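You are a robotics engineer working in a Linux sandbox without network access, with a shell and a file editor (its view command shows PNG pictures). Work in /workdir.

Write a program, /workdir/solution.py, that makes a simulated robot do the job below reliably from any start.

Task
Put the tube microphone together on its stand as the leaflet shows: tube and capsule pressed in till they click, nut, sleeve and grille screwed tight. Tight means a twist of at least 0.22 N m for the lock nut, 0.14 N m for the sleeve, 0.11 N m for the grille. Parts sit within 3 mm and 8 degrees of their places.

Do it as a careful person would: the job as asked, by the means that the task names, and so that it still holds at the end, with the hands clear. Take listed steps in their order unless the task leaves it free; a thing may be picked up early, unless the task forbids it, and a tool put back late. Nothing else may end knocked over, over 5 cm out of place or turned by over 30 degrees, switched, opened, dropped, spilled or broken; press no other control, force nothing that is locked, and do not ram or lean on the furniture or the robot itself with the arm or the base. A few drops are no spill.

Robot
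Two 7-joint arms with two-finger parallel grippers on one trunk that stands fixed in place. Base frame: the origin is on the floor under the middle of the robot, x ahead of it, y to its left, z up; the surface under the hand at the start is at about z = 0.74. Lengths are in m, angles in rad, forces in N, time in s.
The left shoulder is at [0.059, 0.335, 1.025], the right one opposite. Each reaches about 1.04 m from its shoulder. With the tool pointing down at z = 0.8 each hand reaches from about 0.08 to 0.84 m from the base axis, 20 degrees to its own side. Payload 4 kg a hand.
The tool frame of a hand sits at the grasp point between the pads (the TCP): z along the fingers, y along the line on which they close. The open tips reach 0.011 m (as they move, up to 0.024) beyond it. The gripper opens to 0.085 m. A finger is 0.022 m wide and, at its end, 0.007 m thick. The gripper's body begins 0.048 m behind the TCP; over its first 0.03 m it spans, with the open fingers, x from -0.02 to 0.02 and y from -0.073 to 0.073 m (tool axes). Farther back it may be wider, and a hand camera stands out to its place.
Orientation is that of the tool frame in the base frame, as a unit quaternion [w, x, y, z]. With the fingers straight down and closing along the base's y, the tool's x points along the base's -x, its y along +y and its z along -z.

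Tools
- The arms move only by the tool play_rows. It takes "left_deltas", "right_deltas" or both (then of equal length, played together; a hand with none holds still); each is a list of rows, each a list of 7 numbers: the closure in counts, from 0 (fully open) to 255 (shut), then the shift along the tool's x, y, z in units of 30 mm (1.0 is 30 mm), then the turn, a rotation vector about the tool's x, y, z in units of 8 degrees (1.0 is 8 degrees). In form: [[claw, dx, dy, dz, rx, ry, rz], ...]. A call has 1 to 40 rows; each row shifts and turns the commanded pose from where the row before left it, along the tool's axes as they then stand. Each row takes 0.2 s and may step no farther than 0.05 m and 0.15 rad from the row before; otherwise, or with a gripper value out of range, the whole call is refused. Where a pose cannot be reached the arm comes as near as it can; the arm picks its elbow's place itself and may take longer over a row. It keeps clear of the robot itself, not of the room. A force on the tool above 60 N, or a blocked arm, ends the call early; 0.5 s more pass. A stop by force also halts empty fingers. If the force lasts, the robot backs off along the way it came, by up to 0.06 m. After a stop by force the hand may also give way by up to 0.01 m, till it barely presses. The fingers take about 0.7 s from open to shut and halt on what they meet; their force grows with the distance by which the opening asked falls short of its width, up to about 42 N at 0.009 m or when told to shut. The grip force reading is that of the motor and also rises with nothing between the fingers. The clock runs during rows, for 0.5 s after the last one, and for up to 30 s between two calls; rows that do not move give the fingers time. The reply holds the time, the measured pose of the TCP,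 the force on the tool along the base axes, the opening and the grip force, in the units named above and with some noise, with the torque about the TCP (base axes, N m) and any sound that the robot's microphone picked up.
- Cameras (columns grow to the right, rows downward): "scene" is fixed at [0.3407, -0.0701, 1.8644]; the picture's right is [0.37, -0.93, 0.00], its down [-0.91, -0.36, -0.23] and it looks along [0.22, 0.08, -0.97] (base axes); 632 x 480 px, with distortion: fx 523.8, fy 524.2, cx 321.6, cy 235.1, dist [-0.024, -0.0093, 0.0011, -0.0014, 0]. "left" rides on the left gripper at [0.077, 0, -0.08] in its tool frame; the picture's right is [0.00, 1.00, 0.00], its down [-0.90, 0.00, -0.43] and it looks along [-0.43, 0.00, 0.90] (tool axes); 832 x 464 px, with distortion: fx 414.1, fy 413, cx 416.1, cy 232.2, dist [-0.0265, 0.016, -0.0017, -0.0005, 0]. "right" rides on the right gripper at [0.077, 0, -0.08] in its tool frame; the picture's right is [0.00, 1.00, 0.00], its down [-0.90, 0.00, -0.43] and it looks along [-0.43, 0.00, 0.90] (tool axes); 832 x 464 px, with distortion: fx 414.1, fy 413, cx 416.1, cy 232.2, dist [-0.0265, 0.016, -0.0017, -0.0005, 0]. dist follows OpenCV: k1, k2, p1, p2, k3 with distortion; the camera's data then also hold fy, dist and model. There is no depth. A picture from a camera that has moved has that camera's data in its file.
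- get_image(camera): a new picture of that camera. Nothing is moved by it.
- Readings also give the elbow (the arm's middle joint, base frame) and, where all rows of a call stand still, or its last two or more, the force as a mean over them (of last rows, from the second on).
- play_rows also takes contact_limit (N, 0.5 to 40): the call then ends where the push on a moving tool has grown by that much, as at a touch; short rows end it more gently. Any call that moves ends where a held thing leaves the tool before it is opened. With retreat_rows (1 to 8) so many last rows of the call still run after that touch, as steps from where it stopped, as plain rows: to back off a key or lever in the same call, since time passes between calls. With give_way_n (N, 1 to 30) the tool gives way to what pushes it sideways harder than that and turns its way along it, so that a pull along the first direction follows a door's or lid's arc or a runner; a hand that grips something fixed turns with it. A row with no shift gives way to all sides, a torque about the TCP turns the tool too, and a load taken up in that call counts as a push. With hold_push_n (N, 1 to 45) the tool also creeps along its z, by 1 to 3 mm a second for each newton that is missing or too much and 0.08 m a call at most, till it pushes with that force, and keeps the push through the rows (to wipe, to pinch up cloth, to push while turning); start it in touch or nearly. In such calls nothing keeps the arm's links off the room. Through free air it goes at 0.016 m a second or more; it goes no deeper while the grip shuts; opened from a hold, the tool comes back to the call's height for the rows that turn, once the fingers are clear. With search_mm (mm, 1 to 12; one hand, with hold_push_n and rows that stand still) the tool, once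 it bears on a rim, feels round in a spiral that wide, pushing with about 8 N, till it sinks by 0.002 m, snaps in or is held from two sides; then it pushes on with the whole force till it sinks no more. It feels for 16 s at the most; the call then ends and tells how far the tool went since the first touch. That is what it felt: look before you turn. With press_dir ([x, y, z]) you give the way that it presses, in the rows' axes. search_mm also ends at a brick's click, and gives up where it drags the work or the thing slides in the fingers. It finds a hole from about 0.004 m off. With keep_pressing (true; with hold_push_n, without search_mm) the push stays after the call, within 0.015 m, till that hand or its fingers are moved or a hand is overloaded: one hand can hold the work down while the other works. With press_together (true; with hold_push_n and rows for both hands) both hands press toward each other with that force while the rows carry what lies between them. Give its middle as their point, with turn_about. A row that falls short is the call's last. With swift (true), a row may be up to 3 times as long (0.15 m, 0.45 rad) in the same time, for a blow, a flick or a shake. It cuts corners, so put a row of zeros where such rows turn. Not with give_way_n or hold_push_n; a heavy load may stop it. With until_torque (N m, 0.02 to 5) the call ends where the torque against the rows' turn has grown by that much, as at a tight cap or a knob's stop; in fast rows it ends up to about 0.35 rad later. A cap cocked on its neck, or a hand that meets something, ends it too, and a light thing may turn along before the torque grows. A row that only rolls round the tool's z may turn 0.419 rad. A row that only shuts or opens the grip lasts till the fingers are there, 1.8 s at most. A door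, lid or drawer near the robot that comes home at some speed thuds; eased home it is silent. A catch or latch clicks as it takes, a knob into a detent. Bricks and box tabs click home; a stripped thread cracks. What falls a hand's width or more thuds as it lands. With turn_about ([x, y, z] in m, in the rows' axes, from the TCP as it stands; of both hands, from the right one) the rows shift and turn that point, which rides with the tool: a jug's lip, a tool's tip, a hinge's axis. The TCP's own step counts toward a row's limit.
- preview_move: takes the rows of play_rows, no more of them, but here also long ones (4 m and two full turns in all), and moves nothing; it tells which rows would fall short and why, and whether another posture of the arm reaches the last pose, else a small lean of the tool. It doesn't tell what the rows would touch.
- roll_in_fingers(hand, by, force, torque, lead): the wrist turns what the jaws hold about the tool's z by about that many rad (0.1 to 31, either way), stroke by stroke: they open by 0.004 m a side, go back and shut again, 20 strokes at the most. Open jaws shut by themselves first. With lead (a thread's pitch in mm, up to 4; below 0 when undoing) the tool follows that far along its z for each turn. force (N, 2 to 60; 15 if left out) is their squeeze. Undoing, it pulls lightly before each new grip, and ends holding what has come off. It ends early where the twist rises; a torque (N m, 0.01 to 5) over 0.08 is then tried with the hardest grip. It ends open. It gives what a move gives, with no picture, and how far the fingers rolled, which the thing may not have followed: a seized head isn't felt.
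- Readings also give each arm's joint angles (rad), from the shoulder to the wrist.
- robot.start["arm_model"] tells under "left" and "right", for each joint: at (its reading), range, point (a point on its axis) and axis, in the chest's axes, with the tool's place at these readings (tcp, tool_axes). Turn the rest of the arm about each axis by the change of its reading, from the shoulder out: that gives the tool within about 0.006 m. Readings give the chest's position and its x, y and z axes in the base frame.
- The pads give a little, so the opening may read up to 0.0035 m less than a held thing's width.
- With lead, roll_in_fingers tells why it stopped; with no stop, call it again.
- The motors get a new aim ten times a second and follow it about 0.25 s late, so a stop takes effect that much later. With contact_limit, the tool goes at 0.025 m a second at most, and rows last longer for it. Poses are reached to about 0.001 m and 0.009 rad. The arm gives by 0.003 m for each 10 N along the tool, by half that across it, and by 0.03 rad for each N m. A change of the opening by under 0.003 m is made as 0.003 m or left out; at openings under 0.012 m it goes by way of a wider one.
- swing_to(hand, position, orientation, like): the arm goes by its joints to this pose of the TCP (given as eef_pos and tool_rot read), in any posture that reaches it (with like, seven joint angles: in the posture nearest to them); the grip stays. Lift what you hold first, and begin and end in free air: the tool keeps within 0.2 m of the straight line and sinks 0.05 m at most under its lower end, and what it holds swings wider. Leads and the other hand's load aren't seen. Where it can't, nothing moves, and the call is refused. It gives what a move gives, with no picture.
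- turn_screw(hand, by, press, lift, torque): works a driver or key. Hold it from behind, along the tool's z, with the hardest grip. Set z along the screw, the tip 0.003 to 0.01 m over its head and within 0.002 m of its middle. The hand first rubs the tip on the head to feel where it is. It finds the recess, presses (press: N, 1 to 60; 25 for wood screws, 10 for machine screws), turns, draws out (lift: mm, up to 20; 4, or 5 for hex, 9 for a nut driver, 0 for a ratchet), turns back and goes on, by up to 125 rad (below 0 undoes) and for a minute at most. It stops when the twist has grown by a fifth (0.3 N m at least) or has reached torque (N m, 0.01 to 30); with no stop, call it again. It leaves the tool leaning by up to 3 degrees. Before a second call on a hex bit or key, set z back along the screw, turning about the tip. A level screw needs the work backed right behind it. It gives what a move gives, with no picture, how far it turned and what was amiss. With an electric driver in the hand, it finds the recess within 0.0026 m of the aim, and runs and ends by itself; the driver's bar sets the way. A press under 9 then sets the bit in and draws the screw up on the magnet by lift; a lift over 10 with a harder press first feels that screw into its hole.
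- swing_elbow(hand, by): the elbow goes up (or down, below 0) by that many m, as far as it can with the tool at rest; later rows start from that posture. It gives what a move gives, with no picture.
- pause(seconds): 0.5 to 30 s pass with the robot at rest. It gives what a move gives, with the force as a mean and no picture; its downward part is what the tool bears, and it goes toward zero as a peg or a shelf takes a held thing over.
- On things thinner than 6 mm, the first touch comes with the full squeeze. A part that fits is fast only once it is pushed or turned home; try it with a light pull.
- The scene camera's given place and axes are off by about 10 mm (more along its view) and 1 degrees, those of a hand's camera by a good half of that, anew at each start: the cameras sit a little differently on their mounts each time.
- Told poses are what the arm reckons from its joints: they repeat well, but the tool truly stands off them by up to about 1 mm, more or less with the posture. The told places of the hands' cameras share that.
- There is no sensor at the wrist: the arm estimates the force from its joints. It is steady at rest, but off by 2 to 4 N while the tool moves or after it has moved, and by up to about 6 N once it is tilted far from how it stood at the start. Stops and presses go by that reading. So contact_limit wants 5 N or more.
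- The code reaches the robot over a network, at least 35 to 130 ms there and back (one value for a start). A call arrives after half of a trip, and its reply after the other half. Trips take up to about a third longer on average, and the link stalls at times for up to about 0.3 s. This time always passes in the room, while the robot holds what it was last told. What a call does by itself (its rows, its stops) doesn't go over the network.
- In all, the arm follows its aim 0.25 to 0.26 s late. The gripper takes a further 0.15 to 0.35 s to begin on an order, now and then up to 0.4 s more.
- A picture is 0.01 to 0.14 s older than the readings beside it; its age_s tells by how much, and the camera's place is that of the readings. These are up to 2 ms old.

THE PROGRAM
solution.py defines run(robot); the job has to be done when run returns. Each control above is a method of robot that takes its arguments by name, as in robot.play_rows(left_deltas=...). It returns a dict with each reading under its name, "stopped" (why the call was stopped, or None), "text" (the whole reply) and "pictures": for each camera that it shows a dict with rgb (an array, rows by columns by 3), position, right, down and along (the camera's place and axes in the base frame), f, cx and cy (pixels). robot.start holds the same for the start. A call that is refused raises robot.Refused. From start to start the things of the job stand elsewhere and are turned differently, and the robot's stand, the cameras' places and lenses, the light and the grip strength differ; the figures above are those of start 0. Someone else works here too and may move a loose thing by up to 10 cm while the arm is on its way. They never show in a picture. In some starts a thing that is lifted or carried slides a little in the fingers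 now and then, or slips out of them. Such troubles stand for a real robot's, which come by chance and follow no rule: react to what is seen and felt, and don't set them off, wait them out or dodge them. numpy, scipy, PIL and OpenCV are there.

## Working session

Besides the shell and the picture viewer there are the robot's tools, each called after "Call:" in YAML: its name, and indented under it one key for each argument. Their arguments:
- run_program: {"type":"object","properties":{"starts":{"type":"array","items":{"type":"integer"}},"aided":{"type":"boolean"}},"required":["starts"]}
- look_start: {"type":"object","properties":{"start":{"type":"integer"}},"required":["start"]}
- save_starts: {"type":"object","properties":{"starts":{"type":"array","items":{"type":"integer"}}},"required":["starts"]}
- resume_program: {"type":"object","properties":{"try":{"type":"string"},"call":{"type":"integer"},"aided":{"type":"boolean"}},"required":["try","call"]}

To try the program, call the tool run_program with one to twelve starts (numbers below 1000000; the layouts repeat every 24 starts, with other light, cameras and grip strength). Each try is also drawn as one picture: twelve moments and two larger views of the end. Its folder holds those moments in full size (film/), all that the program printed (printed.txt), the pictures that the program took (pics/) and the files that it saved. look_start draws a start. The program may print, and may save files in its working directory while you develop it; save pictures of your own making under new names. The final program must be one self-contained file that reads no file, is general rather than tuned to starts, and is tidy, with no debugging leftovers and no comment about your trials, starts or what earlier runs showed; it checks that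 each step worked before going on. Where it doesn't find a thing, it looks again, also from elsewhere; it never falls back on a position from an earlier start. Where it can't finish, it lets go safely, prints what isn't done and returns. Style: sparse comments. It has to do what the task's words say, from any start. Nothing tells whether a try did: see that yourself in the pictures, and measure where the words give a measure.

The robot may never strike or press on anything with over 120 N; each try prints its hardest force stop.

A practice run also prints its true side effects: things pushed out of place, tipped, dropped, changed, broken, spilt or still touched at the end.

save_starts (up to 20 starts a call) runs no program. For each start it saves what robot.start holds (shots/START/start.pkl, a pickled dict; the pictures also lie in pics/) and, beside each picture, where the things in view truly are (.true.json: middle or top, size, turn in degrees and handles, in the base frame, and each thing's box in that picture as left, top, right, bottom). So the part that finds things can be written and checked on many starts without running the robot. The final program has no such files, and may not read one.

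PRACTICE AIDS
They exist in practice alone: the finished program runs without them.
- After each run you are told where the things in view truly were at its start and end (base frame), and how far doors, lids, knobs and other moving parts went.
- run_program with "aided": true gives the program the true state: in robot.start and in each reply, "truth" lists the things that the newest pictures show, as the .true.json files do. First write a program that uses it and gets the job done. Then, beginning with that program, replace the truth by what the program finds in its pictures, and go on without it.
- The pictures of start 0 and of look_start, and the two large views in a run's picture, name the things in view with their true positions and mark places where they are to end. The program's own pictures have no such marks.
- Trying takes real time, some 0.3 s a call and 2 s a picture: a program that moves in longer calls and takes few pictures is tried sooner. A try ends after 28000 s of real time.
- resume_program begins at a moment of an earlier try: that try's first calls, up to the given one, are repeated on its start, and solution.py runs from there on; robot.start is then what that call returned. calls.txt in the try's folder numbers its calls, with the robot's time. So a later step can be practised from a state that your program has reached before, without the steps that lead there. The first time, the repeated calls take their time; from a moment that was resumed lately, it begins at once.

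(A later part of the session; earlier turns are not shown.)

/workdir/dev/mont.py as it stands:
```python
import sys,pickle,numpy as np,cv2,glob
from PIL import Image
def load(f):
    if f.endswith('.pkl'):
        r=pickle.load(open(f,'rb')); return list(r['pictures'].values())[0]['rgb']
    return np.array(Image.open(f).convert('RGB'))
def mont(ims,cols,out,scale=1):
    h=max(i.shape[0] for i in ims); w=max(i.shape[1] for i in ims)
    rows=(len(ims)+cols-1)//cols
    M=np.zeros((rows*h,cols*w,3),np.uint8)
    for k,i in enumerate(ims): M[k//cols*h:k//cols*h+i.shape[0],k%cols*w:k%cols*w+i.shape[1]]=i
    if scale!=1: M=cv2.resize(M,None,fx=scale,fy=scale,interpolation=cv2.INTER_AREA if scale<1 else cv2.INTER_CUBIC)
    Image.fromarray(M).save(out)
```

```bash
cd /workdir; cat src/30_vision.py src/40_arm.py
```

```text
# ---------------------------------------------------------------- seeing

def lookup(image, uv):
    uv = np.asarray(uv, np.float32)
    flat = uv.reshape(-1, 2)
    padded = np.zeros(((len(flat) // 1000 + 1) * 1000, 2), np.float32)
    padded[:len(flat)] = flat
    values = cv2.remap(image, padded.reshape(-1, 1000, 2), None, cv2.INTER_LINEAR)
    return values.reshape(len(padded), -1)[:len(flat)].reshape(uv.shape[:-1] + image.shape[2:])


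def blur(image, sigma):
    return cv2.GaussianBlur(image, (0, 0), sigma)


def gradients(image):
    gx, gy = (cv2.Sobel(image, cv2.CV_32F, k, 1 - k, scale=1 / 8) for k in (1, 0))
    return (gx * gx).mean(2), (gy * gy).mean(2), (gx * gy).mean(2)


def doubled(normal):
    return np.c_[normal[:, 0] ** 2 - normal[:, 1] ** 2, 2 * normal[:, 0] * normal[:, 1]]


class View:
    """A picture with its camera's pose and a map of its sharp edges."""

    def __init__(self, picture, mount=np.eye(4), blockers=Solids()):
        axes = np.array([picture["right"], picture["down"], picture["along"]]).T
        self.told = frame(picture["position"], turn(turn_of(axes)))
        self.mount, self.blockers = mount, blockers
        self.focal = np.array([picture["f"], picture.get("fy", picture["f"])])
        self.centre = np.array([picture["cx"], picture["cy"]])
        self.lens = np.array(picture.get("dist", np.zeros(5)), float)
        self.rgb = blur(picture["rgb"].astype(np.float32), 0.7)
        self.size = np.array(self.rgb.shape[1::-1])
        xx, yy, xy = gradients(self.rgb)
        broad = gradients(blur(self.rgb, 2.5))
        self.noise = max(float(np.median(np.sqrt(xx + yy))), 0.3)
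        sharp = np.maximum(np.sqrt(xx + yy) - np.sqrt(broad[0] + broad[1]), 0)
        self.edgy = sharp ** 2 / (sharp ** 2 + (2 * self.noise + 0.6) ** 2)
        # Edge directions as doubled angles, so that light-dark and dark-light count alike.
        self.field = np.dstack([xx - yy, 2 * xy]) * (self.edgy / (xx + yy + 1e-6))[..., None]
        self.blurred = {0: self.field}

    @property
    def pose(self):
        return self.told @ self.mount

    def soft_field(self, sigma):
        if sigma not in self.blurred:
            self.blurred[sigma] = blur(self.field, sigma) * np.hypot(1, sigma / 1.2).astype(np.float32)
        return self.blurred[sigma]

    def pixels(self, points):
        q = apply(inv(self.pose), points)
        a, b = (q[..., k] / np.maximum(q[..., 2], 1e-3) for k in (0, 1))
        k1, k2, p1, p2 = self.lens[:4]
        rr = np.minimum(a * a + b * b, 2)
        gain = 1 + k1 * rr + k2 * rr * rr
        return np.stack([a * gain + 2 * p1 * a * b + p2 * (rr + 2 * a * a),
                         b * gain + p1 * (rr + 2 * b * b) + 2 * p2 * a * b], -1) * self.focal + self.centre

    def inside(self, uv, border=4):
        return ((uv > border) & (uv < self.size - border)).all(-1)

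    def visible(self, points, own, others):
        eye = self.pose[:3, 3]
        keep = np.flatnonzero(self.inside(self.pixels(points)))
        for solids, grow in ((own, -0.4 * MM), (others, -0.2 * MM), (self.blockers, 1.0 * MM)):
            keep = keep[~solids.hide(points[keep], eye, grow)]
        return keep

    def outline(self, shape, pose, others=Solids()):
        """Visible edge points of a shape: place, pixel, normal in the picture and pixels moved per metre."""
        eye = apply(inv(pose), self.pose[:3, 3])
        sight = unit(shape.edges[:, :3] - eye)
        across = np.cross(shape.edges[:, 3:], sight)
        grazed = np.abs((unit(shape.skin[:, :3] - eye) * shape.skin[:, 3:]).sum(1)) < 0.055
        rows = np.vstack([np.c_[shape.edges[:, :3], unit(across)][norm(across) > 0.15], shape.skin[grazed]])
        points = apply(pose, rows[:, :3])
        keep = self.visible(points, shape.solids.at(pose), others)
        points, normal = points[keep], rows[keep, 3:] @ pose[:3, :3].T
        uv = self.pixels(points)
        slope = np.stack([self.pixels(points + 1e-5 * axis) - uv for axis in (X, Y, Z)], 1) / 1e-5
        run = np.einsum("ni,nik->nk", np.cross(normal, points - self.pose[:3, 3]), slope)
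        return points, uv, unit(run[:, ::-1] * [1, -1]), slope

    def nearest_edges(self, uv, normal, reach):
        """Signed distance in pixels to the likeliest edge along each normal, and how much it counts."""
        steps = np.arange(-np.ceil(reach * 2) - 3, np.ceil(reach * 2) + 4) / 2
        line = uv[:, None] + steps[:, None] * normal[:, None]
        side = normal[:, None, ::-1] * [1, -1]
        profile = sum(lookup(self.rgb, line + k * side) for k in (-1, 0, 1)) / 3
        rise = np.sqrt(((profile[:, 2:] - profile[:, :-2]) ** 2).mean(2))
        before, here, after = rise[:, :-2], rise[:, 1:-1], rise[:, 2:]
        where = steps[2:-2] + 0.25 * (before - after) / np.minimum(before - 2 * here + after, -1e-6)
        agree = np.maximum((lookup(self.field, line[:, 2:-2]) * doubled(normal)[:, None]).sum(2), 0) ** 2
        agree *= (here >= before) & (here > after)
        best = (agree * np.sqrt(here) * np.exp(-(steps[2:-2] / reach) ** 2)).argmax(1)
        rows = np.arange(len(uv))
        return np.clip(where[rows, best], -reach - 1, reach + 1), agree[rows, best]


def edge_terms(view, shape, pose, others, reach):
    """Edge misfits of a shape in a view, their weights, the points, and how a point's shift changes its misfit."""
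    points, uv, normal, slope = view.outline(shape, pose, others)
    misfit, weight = view.nearest_edges(uv, normal, reach)
    weight = weight / (1 + (misfit / (0.6 * reach)) ** 2) ** 2
    return misfit, weight, points, np.einsum("nik,nk->ni", slope, normal)


def levers(points, pull, about):
    """Change of each misfit for a shift along, and a turn about, the axes of a frame."""
    return np.c_[pull @ about[:3, :3], np.cross(points - about[:3, 3], pull) @ about[:3, :3]]


def nudge(step):
    return frame(step[:3], turn(step[3:]))


def refine(shape, pose, views, spread, about=None, others=Solids(), reaches=(3, 2, 2, 1.5, 1.5)):
    """Fits a pose to the edges. spread tells how far it may be off along and about the axes of a frame."""
    about = frame(pose[:3, 3]) if about is None else about
    spread = np.asarray(spread, float)
    first, step, support = inv(about) @ pose, np.zeros(6), 0.0
    for reach in reaches:
        terms = [edge_terms(view, shape, pose, others, reach) for view in views]
        misfit, weight, points, pull = (np.concatenate(column) for column in zip(*terms))
        lever = levers(points, pull, about @ frame(step[:3] * spread[:3])) * spread
        step += np.linalg.solve((lever.T * weight) @ lever + np.eye(6), (lever.T * weight) @ misfit - step)
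        pose = about @ nudge(step * spread) @ first
        support = weight.sum() / (len(weight) + 10)
    return pose, support


def grid(reach, step, axes=(X, Y)):
    line = np.arange(-round(reach / step), round(reach / step) + 1) * step
    return np.array(list(itertools.product(line, repeat=len(axes)))) @ np.array(axes)


def edge_scores(view, shape, pose, shifts, others, sigma, most=160):
    """For each shift of the pose, how well the picture's edges agree with the shape's, summed; and their count."""
    points, _, normal, _ = view.outline(shape, pose, others)
    pick = np.linspace(0, len(points) - 1, min(most, len(points))).astype(int)
    found = lookup(view.soft_field(sigma), view.pixels(points[pick] + shifts[:, None]))
    share = len(points) / max(len(pick), 1)
    return np.einsum("snk,nk->s", found, doubled(normal[pick])) * share, len(points)


def seek(shape, poses, views, shifts, others=Solids(), sigma=1.5, most=160):
    """The best of the poses with the best of the shifts, and its score."""
    scores = []
    for pose in poses:
        sums, counts = zip(*(edge_scores(view, shape, pose, shifts, others, sigma, most) for view in views))
        scores.append(sum(sums) / (sum(counts) + 10))
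    k, j = np.unravel_index(np.argmax(scores), (len(poses), len(shifts)))
    return shifted(poses[k], shifts[j]), scores[k][j]


def turned_about(pose, point, angles):
    return [frame(point) @ spin(Z, angle) @ frame(-point) @ pose for angle in angles]


def calibrate(views, base):
    """How a hand's camera truly sits, from its views of the open fingers and of the stand base."""
    shape, fingers = SHAPES["base"], pads(OPEN)
    bare = [copy.copy(view) for view in views]
    for view in bare:
        view.blockers = Solids()
    shifts = grid(16 * MM, 1.6 * MM, (X, Y, Z))
    scores = sum(edge_scores(view, fingers, view.tool, -shifts @ view.pose[:3, :3].T, Solids(), 3)[0] for view in bare)
    mount = views[0].mount @ frame(shifts[scores.argmax()])
    spread = np.r_[0.02, 0.02, 0.001, 2e-4, 2e-4, 0.2, 0.008, 0.008, 0.008, 0.012, 0.012, 0.012]
    for k, reach in enumerate((8, 5, 0, 8, 6, 4, 3, 2, 2, 1.5, 1.5)):
        for view in views + bare:
            view.mount = mount
        if not reach:
            base = seek(shape, [base], views, grid(0.036, 0.002), sigma=4)[0]
            middle = apply(base, X * DISC * MM)
            base = seek(shape, turned_about(base, middle, np.arange(120) * 3 * DEG), views, grid(0.002, 0.002),
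                        sigma=3, most=600)[0]
            continue
        normal = np.eye(12)
        right = np.r_[0, 0, TABLE - base[2, 3], np.cross(base[:3, 2], Z)[:2], 0, -mount[:3, 3], -turn_of(mount[:3, :3])]
        right, support = right / spread, []
        for view, thing, pose in [(v, fingers, v.tool) for v in bare] + [(v, shape, base) for v in views if k > 1]:
            misfit, weight, points, pull = edge_terms(view, thing, pose, Solids(), reach)
            support.append(weight.sum() / (len(weight) + 10))
            weight = weight if thing is shape else weight / len(views)
            lever = np.c_[levers(points, pull, frame(base[:3, 3])) * (thing is shape), -levers(points, pull, view.pose)]
            lever *= spread
            normal, right = normal + (lever.T * weight) @ lever, right + (lever.T * weight) @ misfit
        step = np.linalg.solve(normal, right) * spread
        base, mount = frame(base[:3, 3] + step[:3], turn(step[3:6]) @ base[:3, :3]), mount @ nudge(step[6:])
    return mount, base, min(support[len(views):])


# ---------------------------------------------------------------- arms

OPEN = 0.085
CAMERA = frame((0.077, 0, -0.08), turn(Y * -25.5 * DEG) @ turn(Z * 90 * DEG))
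DOWN = turn(Y * np.pi)
ROOM = (Solids.one(frame((0, 0, 0.6)), (0.14, 0.38, 0.34))            # the trunk
        + Solids.one(frame((1.4, 0, 1)), (0.32, 2, 1))                 # the wall
        + Solids.one(frame((0.7, -1.1, 0.45)), (0.6, 0.5, 0.5)))       # the shelf beside the table


def rotations(axis, angle):
    k = np.cross(np.eye(3), axis)
    angle = np.asarray(angle)[..., None, None]
    return np.eye(3) + np.sin(angle) * k + (1 - np.cos(angle)) * (k @ k)


def times(matrix, vector):
    return (matrix @ np.asarray(vector)[..., None])[..., 0]


def dot(a, b):
    return (a * b).sum(-1)


def wrapped(angle):
    return (angle + np.pi) % (2 * np.pi) - np.pi


def angle_about(axis, a, b):
    return np.arctan2(dot(np.cross(a, b), axis), dot(a, b) - dot(a, axis) * dot(b, axis))


def angle_giving(m, axis, u, value, sign):
    """The turn of u about the axis after which its dot product with m has the value."""
    fixed = dot(m, axis) * dot(u, axis)
    a, b = dot(m, u) - fixed, dot(m, np.cross(axis, u))
    ratio = (value - fixed) / np.hypot(a, b)
    return wrapped(np.arctan2(b, a) + sign * np.arccos(np.where(np.abs(ratio) <= 1, ratio, np.nan)))


class Chain:
    """Kinematics of one arm."""
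    SWIVELS = np.repeat(np.linspace(-2.1, 2.1, 15), 2)
    FLIPS = np.tile([1, -1], 15)

    def __init__(self, start, side):
        model = start["arm_model"][side]
        moved = frame(start["chest position"], turn(turn_of(np.array(start["chest axes"]).T)))
        self.points, self.axes, self.limits = np.zeros((7, 3)), np.zeros((7, 3)), np.array(model["range"])
        for j, (point, axis, angle) in enumerate(zip(model["point"], unit(model["axis"]), model["at"])):
            self.points[j], self.axes[j] = apply(moved, point), moved[:3, :3] @ axis
            moved = moved @ frame(point) @ spin(axis, -angle) @ frame(-np.array(point))
        self.tool = moved @ frame(model["tcp"], turn(turn_of(np.array(model["tool_axes"]).T)))
        self.shoulder = self.points[0] + self.axes[0] * dot(self.points[1] - self.points[0], self.axes[0])
        self.wrist = apply(inv(self.tool), self.points[5])

    def forward(self, q):
        """Tool poses and joint places for postures."""
        axes, shift, joints = np.eye(3), np.zeros(q.shape[:-1] + (3,)), []
        for j in range(7):
            joints.append(times(axes, self.points[j]) + shift)
            axes = axes @ rotations(self.axes[j], q[..., j])
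            shift = joints[-1] - times(axes, self.points[j])
        tool = np.zeros(q.shape[:-1] + (4, 4))
        tool[..., :3, :3], tool[..., :3, 3] = axes @ self.tool[:3, :3], times(axes, self.tool[:3, 3]) + shift
        tool[..., 3, 3] = 1
        return tool, np.stack(joints, -2)

    def inverse(self, tools):
        """For each tool pose one posture for each elbow swivel and wrist flip; nan where there is none."""
        p, a = self.points, self.axes
        aim = (times(tools[..., :3, :3], self.wrist) + tools[..., :3, 3] - self.shoulder)[..., None, :]
        swivel = rotations(a[2], self.SWIVELS)
        fore, upper = p[5] - p[3], p[3] - p[2] - times(swivel.swapaxes(1, 2), self.shoulder - p[2])
        q4 = angle_giving(upper, a[3], fore, (dot(aim, aim) - dot(fore, fore) - dot(upper, upper)) / 2, 1)
        elbow = swivel @ rotations(a[3], q4)
        reach = times(elbow, fore) + times(swivel, upper)
        q2 = angle_giving(Z, a[1], reach, aim[..., 2], np.sign(a[1, 1]))
        q1 = angle_about(a[0], times(rotations(a[1], q2), reach), aim)
        arm = rotations(a[0], q1) @ rotations(a[1], q2) @ elbow
        rest = arm.swapaxes(-1, -2) @ (tools[..., None, :3, :3] @ self.tool[:3, :3].T)
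        last = times(rest, a[6])
        q6 = angle_giving(a[4], a[5], a[6], dot(last, a[4]), self.FLIPS)
        q5 = angle_about(a[4], times(rotations(a[5], q6), a[6]), last)
        roll = (rotations(a[4], q5) @ rotations(a[5], q6)).swapaxes(-1, -2) @ rest
        q7 = angle_about(a[6], a[5], times(roll, a[5]))
        return np.stack(np.broadcast_arrays(q1, q2, self.SWIVELS, q4, q5, q6, q7), -1)

    def strain(self, q):
        """How awkward postures are: near a limit, stretched out or with the wrist in line."""
        room = np.minimum(q - self.limits[:, 0], self.limits[:, 1] - q)
        cost = (np.maximum(0.5 - room, 0) ** 2).sum(-1) * 8 + 0.15 * q[..., 2] ** 2
        cost += 3 * np.maximum(0.8 - q[..., 3], 0) + 2 * np.maximum(0.3 - np.abs(q[..., 5]), 0)
        return np.where(room.min(-1) > 0.13, cost, np.inf)


def gripper_balls(width):
    """Balls (x, y, z, radius) that cover the gripper with its camera; the first 24 are the pads."""
    half, tip = width / MM / 2, fingertip(width) / MM
    balls = [(x, side * (half + 3.5), tip - z, 3.5) for side in (1, -1) for x in (-7.5, 0, 7.5) for z in (3.5, 11, 20, 32)]
    for side in (1, -1):
        balls += [(0, side * (half + 8), tip - z, 8.5) for z in (22, 32)]
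        balls += [(x, side * (half + 13), tip - 47, 12) for x in (-5, 5)]
        balls += [(0, side * (half + 22), tip - 58, 16), (0, side * (half / 2 + 32), -68, 22), (0, side * 26, -68, 23)]
        balls += [(62, side * 22, -160, 40)]
    balls += [(0, 0, -70, 24), (0, 0, -104, 44), (0, 0, -135, 46), (85, 0, -92, 32), (70, 0, -125, 32)]
    balls += [(0, 0, z, 54) for z in (-175, -220, -265, -310)]
    return np.array(balls) * MM


def spread_over(tools, balls):
    return np.einsum("...ij,nj->...ni", tools[..., :3, :3], balls[:, :3]) + tools[..., None, :3, 3]


def link(a, b, radius):
    along = unit(b - a)
    across = unit(np.cross(along, np.eye(3)[np.abs(along).argmin()]))
    pose = frame((a + b) / 2, np.array([across, np.cross(along, across), along]).T)
    return Solids.one(pose, (radius, radius, norm(b - a) / 2 + radius * 0.8), True)


def between(a, b, step):
    return np.linspace(a, b, int(np.abs(b - a).max() / step) + 2)


class Hand:
    """One arm with its gripper and camera. Poses are in the frame in which its pictures are told."""

    def __init__(self, robot, side):
        self.robot, self.side, self.reading = robot, side, robot.start
        self.chain = Chain(robot.start, side)
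        self.mount, self.claw, self.sounds = np.eye(4), 0, ""
        self.offsets, self.load = [], np.zeros((0, 4))
        self.note_offset(robot.start["pictures"][side])
        self.other = None

    def note_offset(self, picture):
        self.offsets.append(picture["position"] - apply(self.told(), CAMERA[:3, 3]))

    def read(self, name):
        return np.array(self.reading[f"{self.side}_{name}"])

    def told(self):
        return frame(self.read("eef_pos"), Rotation.from_quat(np.roll(self.read("tool_rot"), -1)).as_matrix())

    @property
    def pose(self):
        return shifted(self.told(), np.mean(self.offsets, 0))

    @property
    def posture(self):
        return self.read("joint angles")

    @property
    def width(self):
        return float(np.clip(self.read("gripper_width"), 0, OPEN))

    def call(self, control, **arguments):
        self.reading = self.other.reading = getattr(self.robot, control)(**arguments)
        return self.reading

    def solids(self):
        joints, pose, half = self.chain.forward(self.posture)[1], self.pose, self.width / 2
        tip = fingertip(self.width)
        hand = Solids.one(frame((0, 0, -0.063)), (0.02, half / 2 + 0.052, 0.015))
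        hand += Solids.one(frame((0.065, 0, -0.15)), (0.04, 0.05, 0.045))
        for side in (1, -1):
            hand += Solids.one(frame((0, side * (half + 0.0035), tip - 0.0188)), (0.011, 0.0035, 0.0188))
            hand += Solids.one(frame((0, side * (half + 0.008), tip - 0.027)), (0.008, 0.007, 0.014))
            hand += Solids.one(frame((0, side * (half + 0.018), tip - 0.052)), (0.016, 0.019, 0.014))
        arm = link(joints[1], joints[3], 0.06) + link(joints[3], joints[5], 0.05)
        return hand.at(pose) + arm + link(joints[5], apply(pose, (0, 0, -0.115)), 0.046)

    def camera_solid(self):
        return Solids.one(self.pose @ frame((0.085, 0, -0.092)), (0.025, 0.025, 0.025))

    # ------------------------------------------------------------ planning

    def arm_gap(self, joints, solids):
        """Least distance of upper arm and forearm from the solids and the table."""
        shares = np.linspace(0, 1, 6)[:, None]
        elbow = joints[..., None, 3, :]
        points = np.concatenate([elbow + (joints[..., None, 1, :] - elbow) * shares[:4],
                                 elbow + (joints[..., None, 5, :] - elbow) * shares], -2)
        return np.minimum(solids.distance(points), points[..., 2] - TABLE - 0.01).min(-1) - 0.06

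    def gap(self, q, solids):
        """Least distance of arm, gripper and load from the solids and from what may lie on the table."""
        tools, joints = self.chain.forward(q)
        balls = np.vstack([gripper_balls(self.width)[::-1][:30], gripper_balls(self.width)[:24:4], self.load])
        points = spread_over(tools, balls)
        hand = np.minimum(solids.distance(points), points[..., 2] - TABLE - 0.02) - balls[:, 3]
        return np.minimum(hand.min(-1), self.arm_gap(joints, solids))

    def rate(self, paths, solids):
        """Cost of each straight path of tool poses, and the best posture in which to start it."""
        q = self.chain.inverse(paths)
        cost = self.chain.strain(q).max(1)
        jump = np.nan_to_num(np.abs(np.diff(q, axis=1)).max((1, 3), initial=0), nan=9)
        cost += np.where(jump < 1.0, jump, np.inf) + 0.06 * np.nan_to_num(np.abs(q[:, 0] - self.posture)).sum(-1)
        order = np.argsort(cost, axis=1)[:, :5]
        cost = np.take_along_axis(cost, order, 1)
        q = np.take_along_axis(q, order[:, None, :, None], 2).swapaxes(1, 2)
        live = np.isfinite(cost)
        gap = self.arm_gap(self.chain.forward(q[live][:, [0, -1]])[1], solids).min(1)
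        cost[live] += np.where(gap > 0.015, 25 * np.maximum(0.06 - gap, 0), np.inf)
        best = cost.argmin(1)
        return cost[np.arange(len(cost)), best], q[np.arange(len(cost)), best, 0]

    def route(self, goal, solids):
        """Postures from here to the goal between which the joints can go straight."""
        ends = np.array([self.posture, goal])
        near_ends = self.gap(ends, solids) - 0.003

        def free(a, b):
            q = between(a, b, 0.04)
            away = np.abs(q[:, None] - ends).max(2)
            return (self.gap(q, solids) > np.minimum((near_ends + 0.04 * away).min(1), 0.035)).all()

        if free(*ends):
            return [goal]
        chance = np.random.default_rng(0)
        trees = [[[ends[0]]], [[ends[1]]]]
        for k in range(1500):
            own, far = trees[k % 2], trees[1 - k % 2]
            wish = ends[0] + (ends[1] - ends[0]) * chance.uniform(-0.1, 1.1, 7) + chance.normal(0, 0.3 + k / 1500, 7)
            wish = np.clip(wish - np.eye(7)[1] * chance.uniform(0, 0.4), *(self.chain.limits + [0.2, -0.2]).T)
            branch = min(own, key=lambda path: norm(path[-1] - wish))
            wish = branch[-1] + (wish - branch[-1]) * min(1, chance.uniform(0.3, 2) / norm(wish - branch[-1]))
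            if not free(branch[-1], wish):
                continue
            own.append(branch + [wish])
            meeting = min(far, key=lambda path: norm(path[-1] - wish))
            if free(wish, meeting[-1]):
                path = (own[-1] + meeting[::-1])[::-1 if k % 2 else 1]
                short, at = [], 0
                while at < len(path) - 1:
                    at = next(j for j in range(len(path) - 1, at, -1) if j == at + 1 or free(path[at], path[j]))
                    short.append(path[at])
                return short
        raise Trouble(f"no free way for the {self.side} arm")

    # ------------------------------------------------------------ moving

    def swing(self, pose, posture):
        place = pose[:3, 3] - np.mean(self.offsets, 0)
        try:
            reply = self.call("swing_to", hand=self.side, position=place.tolist(), like=posture.tolist(),
                              orientation=np.roll(Rotation.from_matrix(pose[:3, :3]).as_quat(), 1).tolist())
        except self.robot.Refused as refusal:
            raise Trouble(f"the {self.side} arm cannot swing there: {refusal}")
        if reply["stopped"]:
            raise Trouble(f"the {self.side} arm was stopped: {reply['stopped']}")

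    def travel(self, pose, posture, solids):
        """Goes by the joints, in legs that each keep the tool near a straight line."""
        corners = [self.posture] + self.route(posture, solids)
        for a, b in zip(corners, corners[1:]):
            q = between(a, b, 0.05)
            tools = self.chain.forward(q)[0]
            at = 0
            while at < len(q) - 1:
                at = next(j for j in range(len(q) - 1, at, -1) if self.near_line(tools[at:j + 1, :3, 3]))
                self.swing(pose if b is corners[-1] and at == len(q) - 1 else tools[at], q[at])

    @staticmethod
    def near_line(points):
        stray = norm(points - np.linspace(points[0], points[-1], len(points))).max()
        return stray < 0.15 and points[:, 2].min() > points[[0, -1], 2].min() - 0.03

    def play(self, rows, **options):
        rows = [[float(self.claw)] + [float(v) for v in row] for row in rows]
        return self.call("play_rows", **{f"{self.side}_deltas": rows}, **options)

    def rows_to(self, goal, step):
        here = self.pose
        way, twist = goal[:3, 3] - here[:3, 3], turn_of(here[:3, :3].T @ goal[:3, :3])
        count = int(np.clip(np.ceil(max(norm(way) / step, norm(twist) / 0.1)), 1, 38))
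        return [np.r_[way @ here[:3, :3] @ turn(twist * k / count) / 0.03, twist / (8 * DEG)] / count
                for k in range(count)]

    def slide(self, goal, step=0.02, **options):
        """Straight to a pose; tells why it was stopped, if it was."""
        return self.play(self.rows_to(goal, step), **options)["stopped"]

    def move(self, goal, step=0.02, within=2 * MM):
        for _ in range(3):
            stopped = self.slide(goal, step)
            off, askew = apart(self.pose, goal)
            if stopped or (off < within and askew < max(within / 0.1, 0.006)):
                break
        if stopped or off > 4 * MM or askew > 0.04:
            raise Trouble(f"the {self.side} hand did not get to its place: {stopped or 'out of reach'}")

    def grip(self, width):
        claw = int(round(255 * (1 - np.clip(width / OPEN, 0, 1))))
        if claw != self.claw:
            self.claw = claw
            self.play([np.zeros(6)])

    def picture(self):
        picture = self.robot.get_image(camera=self.side)["pictures"][self.side]
        self.note_offset(picture)
        view = View(picture, self.mount, self.solids() + self.other.solids() + self.other.camera_solid())
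        view.tool = view.told @ inv(CAMERA)
        return view
```

```bash
cd /workdir; cat dev/common.py; cat dev/t_cal.py; cat tab.py; python3 tab.py | head -80
```

```text
import glob,pickle,sys,os,time,json
for _f in sorted(glob.glob('/workdir/src/*.py')): exec(compile(open(_f).read(),_f,'exec'))
sys.path.insert(0,'/workdir/dev')
from mont import mont
np.set_printoptions(suppress=True,linewidth=200,precision=4)
def oldviews(d,h):
    x=np.load(d+'/he.npy'); out=[]
    for f in sorted(glob.glob(f'{d}/snap*{h}.pkl')):
        l,r=pickle.load(open(f,'rb')); v=View(r['pictures'][h],nudge(x)); v.reading=l; v.raw=r['pictures'][h]['rgb']; out.append(v)
    return out
def draw(v,items,crop=None,zoom=3,size=None,others=Solids()):
    im=(255*(np.clip(v.rgb,0,255)/255.)**0.6).astype(np.uint8)
    U=[v.outline(s,p,others)[1] for s,p in items]
    allu=np.vstack(U+[np.zeros((0,2))])
    if crop is None: 
        if len(allu)==0: allu=np.array([[0,0],v.size])
        c=(allu.min(0)+allu.max(0))/2; r=(allu.max(0)-allu.min(0)).max()/2*1.1+8; crop=(c[0]-r,c[1]-r,2*r,2*r)
    if size: zoom=size/crop[2]
    A=np.array([[zoom,0,-crop[0]*zoom],[0,zoom,-crop[1]*zoom]])
    im=cv2.warpAffine(im,A,(int(round(crop[2]*zoom)),int(round(crop[3]*zoom))),flags=cv2.INTER_CUBIC)
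    for k,u in enumerate(U):
        for a in u: cv2.circle(im,tuple(int(t) for t in np.round((a-crop[:2])*zoom*16)),12,[(0,255,0),(255,0,255),(0,255,255),(255,255,0)][k%4],-1,cv2.LINE_AA,4)
    return im
def P(x,y,z,yaw=0): return frame((x,y,z),turn(Z*yaw*DEG))
def lying(name,x,y,yaw,r,mid): return P(x,y,TABLE+r*MM,yaw)@spin(Y,90*DEG)@frame((0,0,-mid*MM))
exec(open('/workdir/dev/common.py').read())
for d,h,sets,b in [('runs/005_start18','left',[range(10),[0,3,6],[0,1,7],[2,4,5],[3,8,9],[0,3],[5,6,7]],P(.51,.13,.74,30)),('runs/006_start0','right',[[4,5,6]],P(.68,.04,.74,30))]:
    A=oldviews(d,h); m0=A[0].mount; print('sift',m0[:3,3]/MM,turn_of(m0[:3,:3])/DEG)
    for s in sets:
        V=[copy.copy(A[i]) for i in s]
        for v in V: v.mount=np.eye(4); v.tool=v.told@inv(CAMERA)
        t=time.time(); m,base,sup=calibrate(V,b)
        tcp=apply(CAMERA@m@inv(m0)@inv(CAMERA),[[0,0,0.02],[0,0,0.1]])-[[0,0,.02],[0,0,.1]]
        print(list(s),(m[:3,3]/MM).round(2),(turn_of(m[:3,:3])/DEG).round(2),base[:3,3],round(heading(base[:3,0])/DEG,2),round(sup,2),(tcp/MM).round(2).tolist(),round(time.time()-t,1))
import json,pickle,collections
T=collections.defaultdict(dict)
for s in range(24):
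    for c in ['scene','left','right']:
        d=json.load(open(f'shots/{s}/pics/000_{c}.true.json'))
        for t in d['things']:
            T[t['name']][s]=t
for n,v in T.items():
    print(n)
    for s,t in sorted(v.items()):
        print('  ',s,t['centre'],t['size'],t['yaw'],t['tilt'],t['foot_top_z'],{k:x for k,x in t.items() if k not in('name','centre','size','yaw','tilt','foot_top_z','box')} or '')
stand base
   0 [0.68, 0.024, 0.768] [0.18, 0.18, 0.056] 169.0 0 [0.74, 0.796] 
   1 [0.695, 0.139, 0.768] [0.18, 0.18, 0.056] 81.0 0 [0.74, 0.796] 
   2 [0.514, 0.235, 0.768] [0.18, 0.18, 0.056] 13.0 0 [0.74, 0.796] 
   3 [0.686, 0.169, 0.768] [0.18, 0.18, 0.056] -75.0 0 [0.74, 0.796] 
   4 [0.541, 0.026, 0.768] [0.18, 0.18, 0.056] -176.0 0 [0.74, 0.796] 
   5 [0.71, 0.147, 0.768] [0.18, 0.18, 0.056] 95.0 0 [0.74, 0.796] 
   6 [0.713, 0.056, 0.768] [0.18, 0.18, 0.056] -80.0 0 [0.74, 0.796] 
   7 [0.629, 0.072, 0.768] [0.18, 0.18, 0.056] -179.0 0 [0.74, 0.796] 
   8 [0.525, 0.227, 0.768] [0.18, 0.18, 0.056] 90.0 0 [0.74, 0.796] 
   9 [0.53, 0.069, 0.768] [0.18, 0.18, 0.056] -93.0 0 [0.74, 0.796] 
   10 [0.647, 0.102, 0.768] [0.18, 0.18, 0.056] -92.0 0 [0.74, 0.796] 
   11 [0.614, 0.109, 0.768] [0.18, 0.18, 0.056] -92.0 0 [0.74, 0.796] 
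   12 [0.695, 0.112, 0.768] [0.18, 0.18, 0.056] -96.0 0 [0.74, 0.796] 
   13 [0.685, 0.095, 0.768] [0.18, 0.18, 0.056] -90.0 0 [0.74, 0.796] 
   14 [0.586, 0.088, 0.768] [0.18, 0.18, 0.056] 6.0 0 [0.74, 0.796] 
   15 [0.639, 0.243, 0.768] [0.18, 0.18, 0.056] -97.0 0 [0.74, 0.796] 
   16 [0.485, 0.032, 0.768] [0.18, 0.18, 0.056] -155.0 0 [0.74, 0.796] 
   17 [0.467, 0.146, 0.768] [0.18, 0.18, 0.056] 148.0 0 [0.74, 0.796] 
   18 [0.481, 0.147, 0.768] [0.18, 0.18, 0.056] 90.0 0 [0.74, 0.796] 
   19 [0.646, 0.127, 0.768] [0.18, 0.18, 0.056] -174.0 0 [0.74, 0.796] 
   20 [0.521, 0.209, 0.768] [0.18, 0.18, 0.056] -88.0 0 [0.74, 0.796] 
   21 [0.489, 0.108, 0.768] [0.18, 0.18, 0.056] -98.0 0 [0.74, 0.796] 
   22 [0.7, 0.07, 0.768] [0.18, 0.18, 0.056] -82.0 0 [0.74, 0.796] 
   23 [0.672, 0.106, 0.768] [0.18, 0.18, 0.056] -86.0 0 [0.74, 0.796] 
rubber ring
   0 [0.588, 0.286, 0.745] [0.028, 0.028, 0.01] -42.0 0 [0.74, 0.75] 
   1 [0.55, 0.178, 0.745] [0.028, 0.028, 0.01] 110.0 0 [0.74, 0.75] 
   2 [0.667, 0.164, 0.745] [0.028, 0.028, 0.01] 130.0 0 [0.74, 0.75] 
   3 [0.523, 0.139, 0.745] [0.028, 0.028, 0.01] -86.0 0 [0.74, 0.75] 
   4 [0.618, 0.513, 0.745] [0.028, 0.028, 0.01] 1.0 0 [0.74, 0.75] 
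   5 [0.73, 0.342, 0.745] [0.028, 0.028, 0.01] 74.0 0 [0.74, 0.75] 
   6 [0.686, 0.353, 0.745] [0.028, 0.028, 0.01] -81.0 0 [0.74, 0.75] 
   7 [0.458, 0.184, 0.745] [0.028, 0.028, 0.01] -85.0 0 [0.74, 0.75] 
   8 [0.738, 0.437, 0.745] [0.028, 0.028, 0.01] -31.0 0 [0.74, 0.75] 
   9 [0.521, 0.306, 0.745] [0.028, 0.028, 0.01] 41.0 0 [0.74, 0.75] 
   10 [0.487, 0.388, 0.745] [0.028, 0.028, 0.01] -2.0 0 [0.74, 0.75] 
   11 [0.763, 0.346, 0.745] [0.028, 0.028, 0.01] 19.0 0 [0.74, 0.75] 
   12 [0.716, -0.08, 0.745] [0.028, 0.028, 0.01] 5.0 0 [0.74, 0.75] 
   13 [0.665, 0.276, 0.745] [0.028, 0.028, 0.01] 35.0 0 [0.74, 0.75] 
   14 [0.609, 0.369, 0.745] [0.028, 0.028, 0.01] -19.0 0 [0.74, 0.75] 
   15 [0.491, 0.268, 0.745] [0.028, 0.028, 0.01] 63.0 0 [0.74, 0.75] 
   16 [0.825, 0.426, 0.745] [0.028, 0.028, 0.01] -106.0 0 [0.74, 0.75] 
   17 [0.631, -0.035, 0.745] [0.028, 0.028, 0.01] 156.0 0 [0.74, 0.75] 
   18 [0.583, 0.336, 0.745] [0.028, 0.028, 0.01] -36.0 0 [0.74, 0.75] 
   19 [0.388, 0.156, 0.745] [0.028, 0.028, 0.01] -134.0 0 [0.74, 0.75] 
   20 [0.592, 0.389, 0.745] [0.028, 0.028, 0.01] -58.0 0 [0.74, 0.75] 
   21 [0.646, 0.142, 0.745] [0.028, 0.028, 0.01] -135.0 0 [0.74, 0.75] 
   22 [0.588, 0.216, 0.745] [0.028, 0.028, 0.01] 178.0 0 [0.74, 0.75] 
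   23 [0.451, 0.192, 0.745] [0.028, 0.028, 0.01] 119.0 0 [0.74, 0.75] 
shock mount
   0 [0.708, 0.333, 0.751] [0.093, 0.124, 0.025] -118.0 0 [0.739, 0.764] 
   1 [0.786, 0.406, 0.751] [0.093, 0.124, 0.025] -6.0 0 [0.739, 0.764] 
   2 [0.706, 0.321, 0.751] [0.093, 0.124, 0.025] 91.0 0 [0.739, 0.764] 
   3 [0.72, 0.38, 0.751] [0.093, 0.124, 0.025] 72.0 0 [0.739, 0.764] 
   4 [0.589, 0.364, 0.751] [0.093, 0.124, 0.025] 70.0 0 [0.739, 0.764] 
   5 [0.486, 0.39, 0.751] [0.093, 0.124, 0.025] -53.0 0 [0.739, 0.764] 
   6 [0.577, 0.402, 0.751] [0.093, 0.124, 0.025] 8.0 0 [0.739, 0.764] 
   7 [0.645, 0.459, 0.751] [0.093, 0.124, 0.025] 128.0 0 [0.739, 0.764] 
   8 [0.704, 0.308, 0.751] [0.093, 0.124, 0.025] 12.0 0 [0.739, 0.764] 
   9 [0.707, 0.312, 0.751] [0.093, 0.124, 0.025] -88.0 0 [0.739, 0.764] 
   10 [0.43, 0.043, 0.751] [0.093, 0.124, 0.025] -108.0 0 [0.739, 0.764] 
   11 [0.646, 0.281, 0.751] [0.093, 0.124, 0.025] -96.0 0 [0.739, 0.764] 
   12 [0.728, 0.295, 0.751] [0.093, 0.124, 0.025] -80.0 0 [0.739, 0.764] 
   13 [0.671, 0.437, 0.751] [0.093, 0.124, 0.025] -171.0 0 [0.739, 0.764] 
   14 [0.729, 0.331, 0.751] [0.093, 0.124, 0.025] -167.0 0 [0.739, 0.764] 
   15 [0.458, 0.467, 0.751] [0.093, 0.124, 0.025] -35.0 0 [0.739, 0.764] 
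   16 [0.393, 0.314, 0.751] [0.093, 0.124, 0.025] -177.0 0 [0.739, 0.764] 
   17 [0.725, 0.267, 0.751] [0.093, 0.124, 0.025] -104.0 0 [0.739, 0.764] 
   18 [0.707, 0.264, 0.751] [0.093, 0.124, 0.025] -177.0 0 [0.739, 0.764] 
   19 [0.686, 0.33, 0.751] [0.093, 0.124, 0.025] -99.0 0 [0.739, 0.764] 
   20 [0.752, 0.281, 0.751] [0.093, 0.124, 0.025] -26.0 0 [0.739, 0.764] 
   21 [0.711, 0.309, 0.751] [0.093, 0.124, 0.025] 11.0 0 [0.739, 0.764] 
   22 [0.539, 0.39, 0.751] [0.093, 0.124, 0.025] -120.0 0 [0.739, 0.764] 
   23 [0.668, 0.403, 0.751] [0.093, 0.124, 0.025] -63.0 0 [0.739, 0.764] 
microphone body
   0 [0.872, 0.446, 0.763] [0.046, 0.046, 0.046] 77.0 0 [0.74, 0.786] 
   1 [0.471, 0.329, 0.763] [0.046, 0.046, 0.046] -135.0 0 [0.74, 0.786] 
   2 [0.634, 0.458, 0.763] [0.046, 0.046, 0.046] -159.0 0 [0.74, 0.786] 
   3 [0.55, 0.329, 0.763] [0.046, 0.046, 0.046] 99.0 0 [0.74, 0.786] Traceback (most recent call last):
  File "/workdir/tab.py", line 11, in <module>
    print('  ',s,t['centre'],t['size'],t['yaw'],t['tilt'],t['foot_top_z'],{k:x for k,x in t.items() if k not in('name','centre','size','yaw','tilt','foot_top_z','box')} or '')
    ~~~~~^^^^^^^^^^^^^^^^^^^^^^^^^^^^^^^^^^^^^^^^^^^^^^^^^^^^^^^^^^^^^^^^^^^^^^^^^^^^^^^^^^^^^^^^^^^^^^^^^^^^^^^^^^^^^^^^^^^^^^^^^^^^^^^^^^^^^^^^^^^^^^^^^^^^^^^^^^^^^^^^^^^^^^
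BrokenPipeError: [Errno 32] Broken pipe
```

View /workdir/start0/pics/000_scene.png

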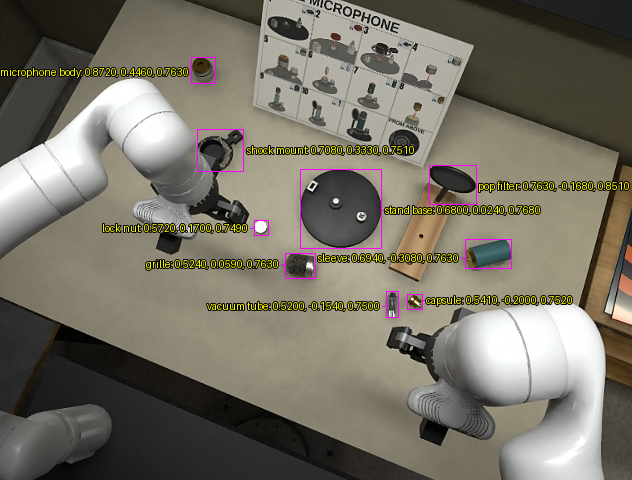

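```bash
cd /workdir; ls pics runs/005_start18 runs/005_start18/pics; python3 - <<'E'
import json
d=json.load(open('shots/18/pics/000_scene.true.json'))
for t in d['things']: print(t)
print({k:v for k,v in d.items() if k!='things'})
E
cat dev/mont.py; cat runs/005_start18/calls.txt | head -20
```

```text
pics:
a.png
leaf.png
m0.png
m1.png
m2.png
m3.png
parts.png

runs/005_start18:
calls.txt
film
film.png
fing_000.pkl
fing_060.pkl
fing_120.pkl
fing_180.pkl
fing_230.pkl
fing_255.pkl
he.npy
pics
printed.txt
snap_001_left.pkl
snap_002_left.pkl
snap_003_left.pkl
snap_004_left.pkl
snap_005_left.pkl
snap_006_left.pkl
snap_007_left.pkl
snap_008_left.pkl
snap_009_left.pkl
snap_010_left.pkl
snap_011_left.pkl
snap_012_left.pkl
snap_013_left.pkl
snap_014_left.pkl
snap_015_left.pkl
snap_016_left.pkl
snap_017_left.pkl
snap_018_left.pkl
snap_019_left.pkl
snap_020_left.pkl
snap_021_left.pkl
snap_022_left.pkl
snap_023_left.pkl
snap_024_left.pkl
snap_025_left.pkl
snap_026_left.pkl
snap_027_left.pkl
solution.py

runs/005_start18/pics:
000_left.json
000_left.png
000_right.json
000_right.png
000_scene.json
000_scene.png
006_left.json
006_left.png
012_left.json
012_left.png
018_left.json
018_left.png
024_left.json
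024_left.png
030_left.json
030_left.png
036_left.json
036_left.png
042_left.json
042_left.png
048_left.json
048_left.png
054_left.json
054_left.png
060_left.json
060_left.png
066_left.json
066_left.png
072_left.json
072_left.png
078_left.json
078_left.png
084_left.json
084_left.png
090_left.json
090_left.png
096_left.json
096_left.png
102_left.json
102_left.png
108_left.json
108_left.png
114_left.json
114_left.png
120_left.json
120_left.png
126_left.json
126_left.png
131_left.json
131_left.png
137_left.json
137_left.png
142_left.json
142_left.png
145_left.json
145_left.png
148_left.json
148_left.png
151_left.json
151_left.png
155_left.json
155_left.png
158_left.json
158_left.png
161_left.json
161_left.png
164_left.json
164_left.png
167_left.json
167_left.png
170_left.json
170_left.png
{'name': 'stand base', 'centre': [0.481, 0.147, 0.768], 'size': [0.18, 0.18, 0.056], 'yaw': 90.0, 'tilt': 0, 'foot_top_z': [0.74, 0.796], 'box': [258, 208, 347, 296]}
{'name': 'rubber ring', 'centre': [0.583, 0.336, 0.745], 'size': [0.028, 0.028, 0.01], 'yaw': -36.0, 'tilt': 0, 'foot_top_z': [0.74, 0.75]}
{'name': 'shock mount', 'centre': [0.707, 0.264, 0.751], 'size': [0.093, 0.124, 0.025], 'yaw': -177.0, 'tilt': 0, 'foot_top_z': [0.739, 0.764], 'box': [247, 125, 297, 162]}
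{'name': 'microphone body', 'centre': [0.722, 0.466, 0.763], 'size': [0.046, 0.046, 0.046], 'yaw': 0.0, 'tilt': 0, 'foot_top_z': [0.74, 0.786], 'box': [165, 111, 179, 134]}
{'name': 'pop filter', 'centre': [0.639, -0.171, 0.851], 'size': [0.097, 0.013, 0.214], 'yaw': -77.0, 'tilt': 0, 'foot_top_z': [0.744, 0.958], 'box': [460, 164, 514, 203]}
{'name': 'lock nut', 'centre': [0.492, 0.519, 0.749], 'size': [0.028, 0.028, 0.018], 'yaw': 47.0, 'tilt': 0, 'foot_top_z': [0.74, 0.758], 'box': [120, 210, 136, 225]}
{'name': 'vacuum tube', 'centre': [0.456, -0.269, 0.75], 'size': [0.021, 0.021, 0.057], 'yaw': -164.0, 'tilt': 90, 'foot_top_z': [0.738, 0.763], 'box': [491, 290, 519, 302]}
{'name': 'sleeve', 'centre': [0.632, 0.021, 0.763], 'size': [0.046, 0.046, 0.086], 'yaw': -127.0, 'tilt': 90, 'foot_top_z': [0.74, 0.786], 'box': [352, 168, 396, 210]}
{'name': 'capsule', 'centre': [0.716, 0.095, 0.752], 'size': [0.024, 0.024, 0.029], 'yaw': 42.0, 'tilt': 90, 'foot_top_z': [0.74, 0.764], 'box': [339, 144, 353, 159]}
{'name': 'grille', 'centre': [0.44, -0.028, 0.763], 'size': [0.046, 0.046, 0.058], 'yaw': 126.0, 'tilt': 90, 'foot_top_z': [0.74, 0.786], 'box': [371, 267, 404, 298]}
{'name': 'parts holder', 'centre': [0.571, -0.187, 0.752], 'size': [0.07, 0.21, 0.024], 'yaw': -77.0, 'tilt': 0, 'foot_top_z': [0.74, 0.764], 'box': [445, 184, 496, 287]}
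{'time_s': 0.0}
import sys,pickle,numpy as np,cv2,glob
from PIL import Image
def load(f):
    if f.endswith('.pkl'):
        r=pickle.load(open(f,'rb')); return list(r['pictures'].values())[0]['rgb']
    return np.array(Image.open(f).convert('RGB'))
def mont(ims,cols,out,scale=1):
    h=max(i.shape[0] for i in ims); w=max(i.shape[1] for i in ims)
    rows=(len(ims)+cols-1)//cols
    M=np.zeros((rows*h,cols*w,3),np.uint8)
    for k,i in enumerate(ims): M[k//cols*h:k//cols*h+i.shape[0],k%cols*w:k%cols*w+i.shape[1]]=i
    if scale!=1: M=cv2.resize(M,None,fx=scale,fy=scale,interpolation=cv2.INTER_AREA if scale<1 else cv2.INTER_CUBIC)
    Image.fromarray(M).save(out)
1 3.4 s play_rows
2 5.4 s swing_to
3 6.2 s play_rows
4 7.2 s pause
5 7.3 s get_image
6 8.1 s play_rows
7 23.5 s swing_to
8 24.2 s play_rows
9 25.3 s pause
10 25.4 s get_image
11 26.1 s play_rows
12 30.1 s swing_to
13 30.8 s play_rows
14 31.9 s pause
15 32.0 s get_image
16 32.8 s play_rows
17 36.2 s swing_to
18 36.9 s play_rows
19 38.0 s pause
20 38.1 s get_image
```

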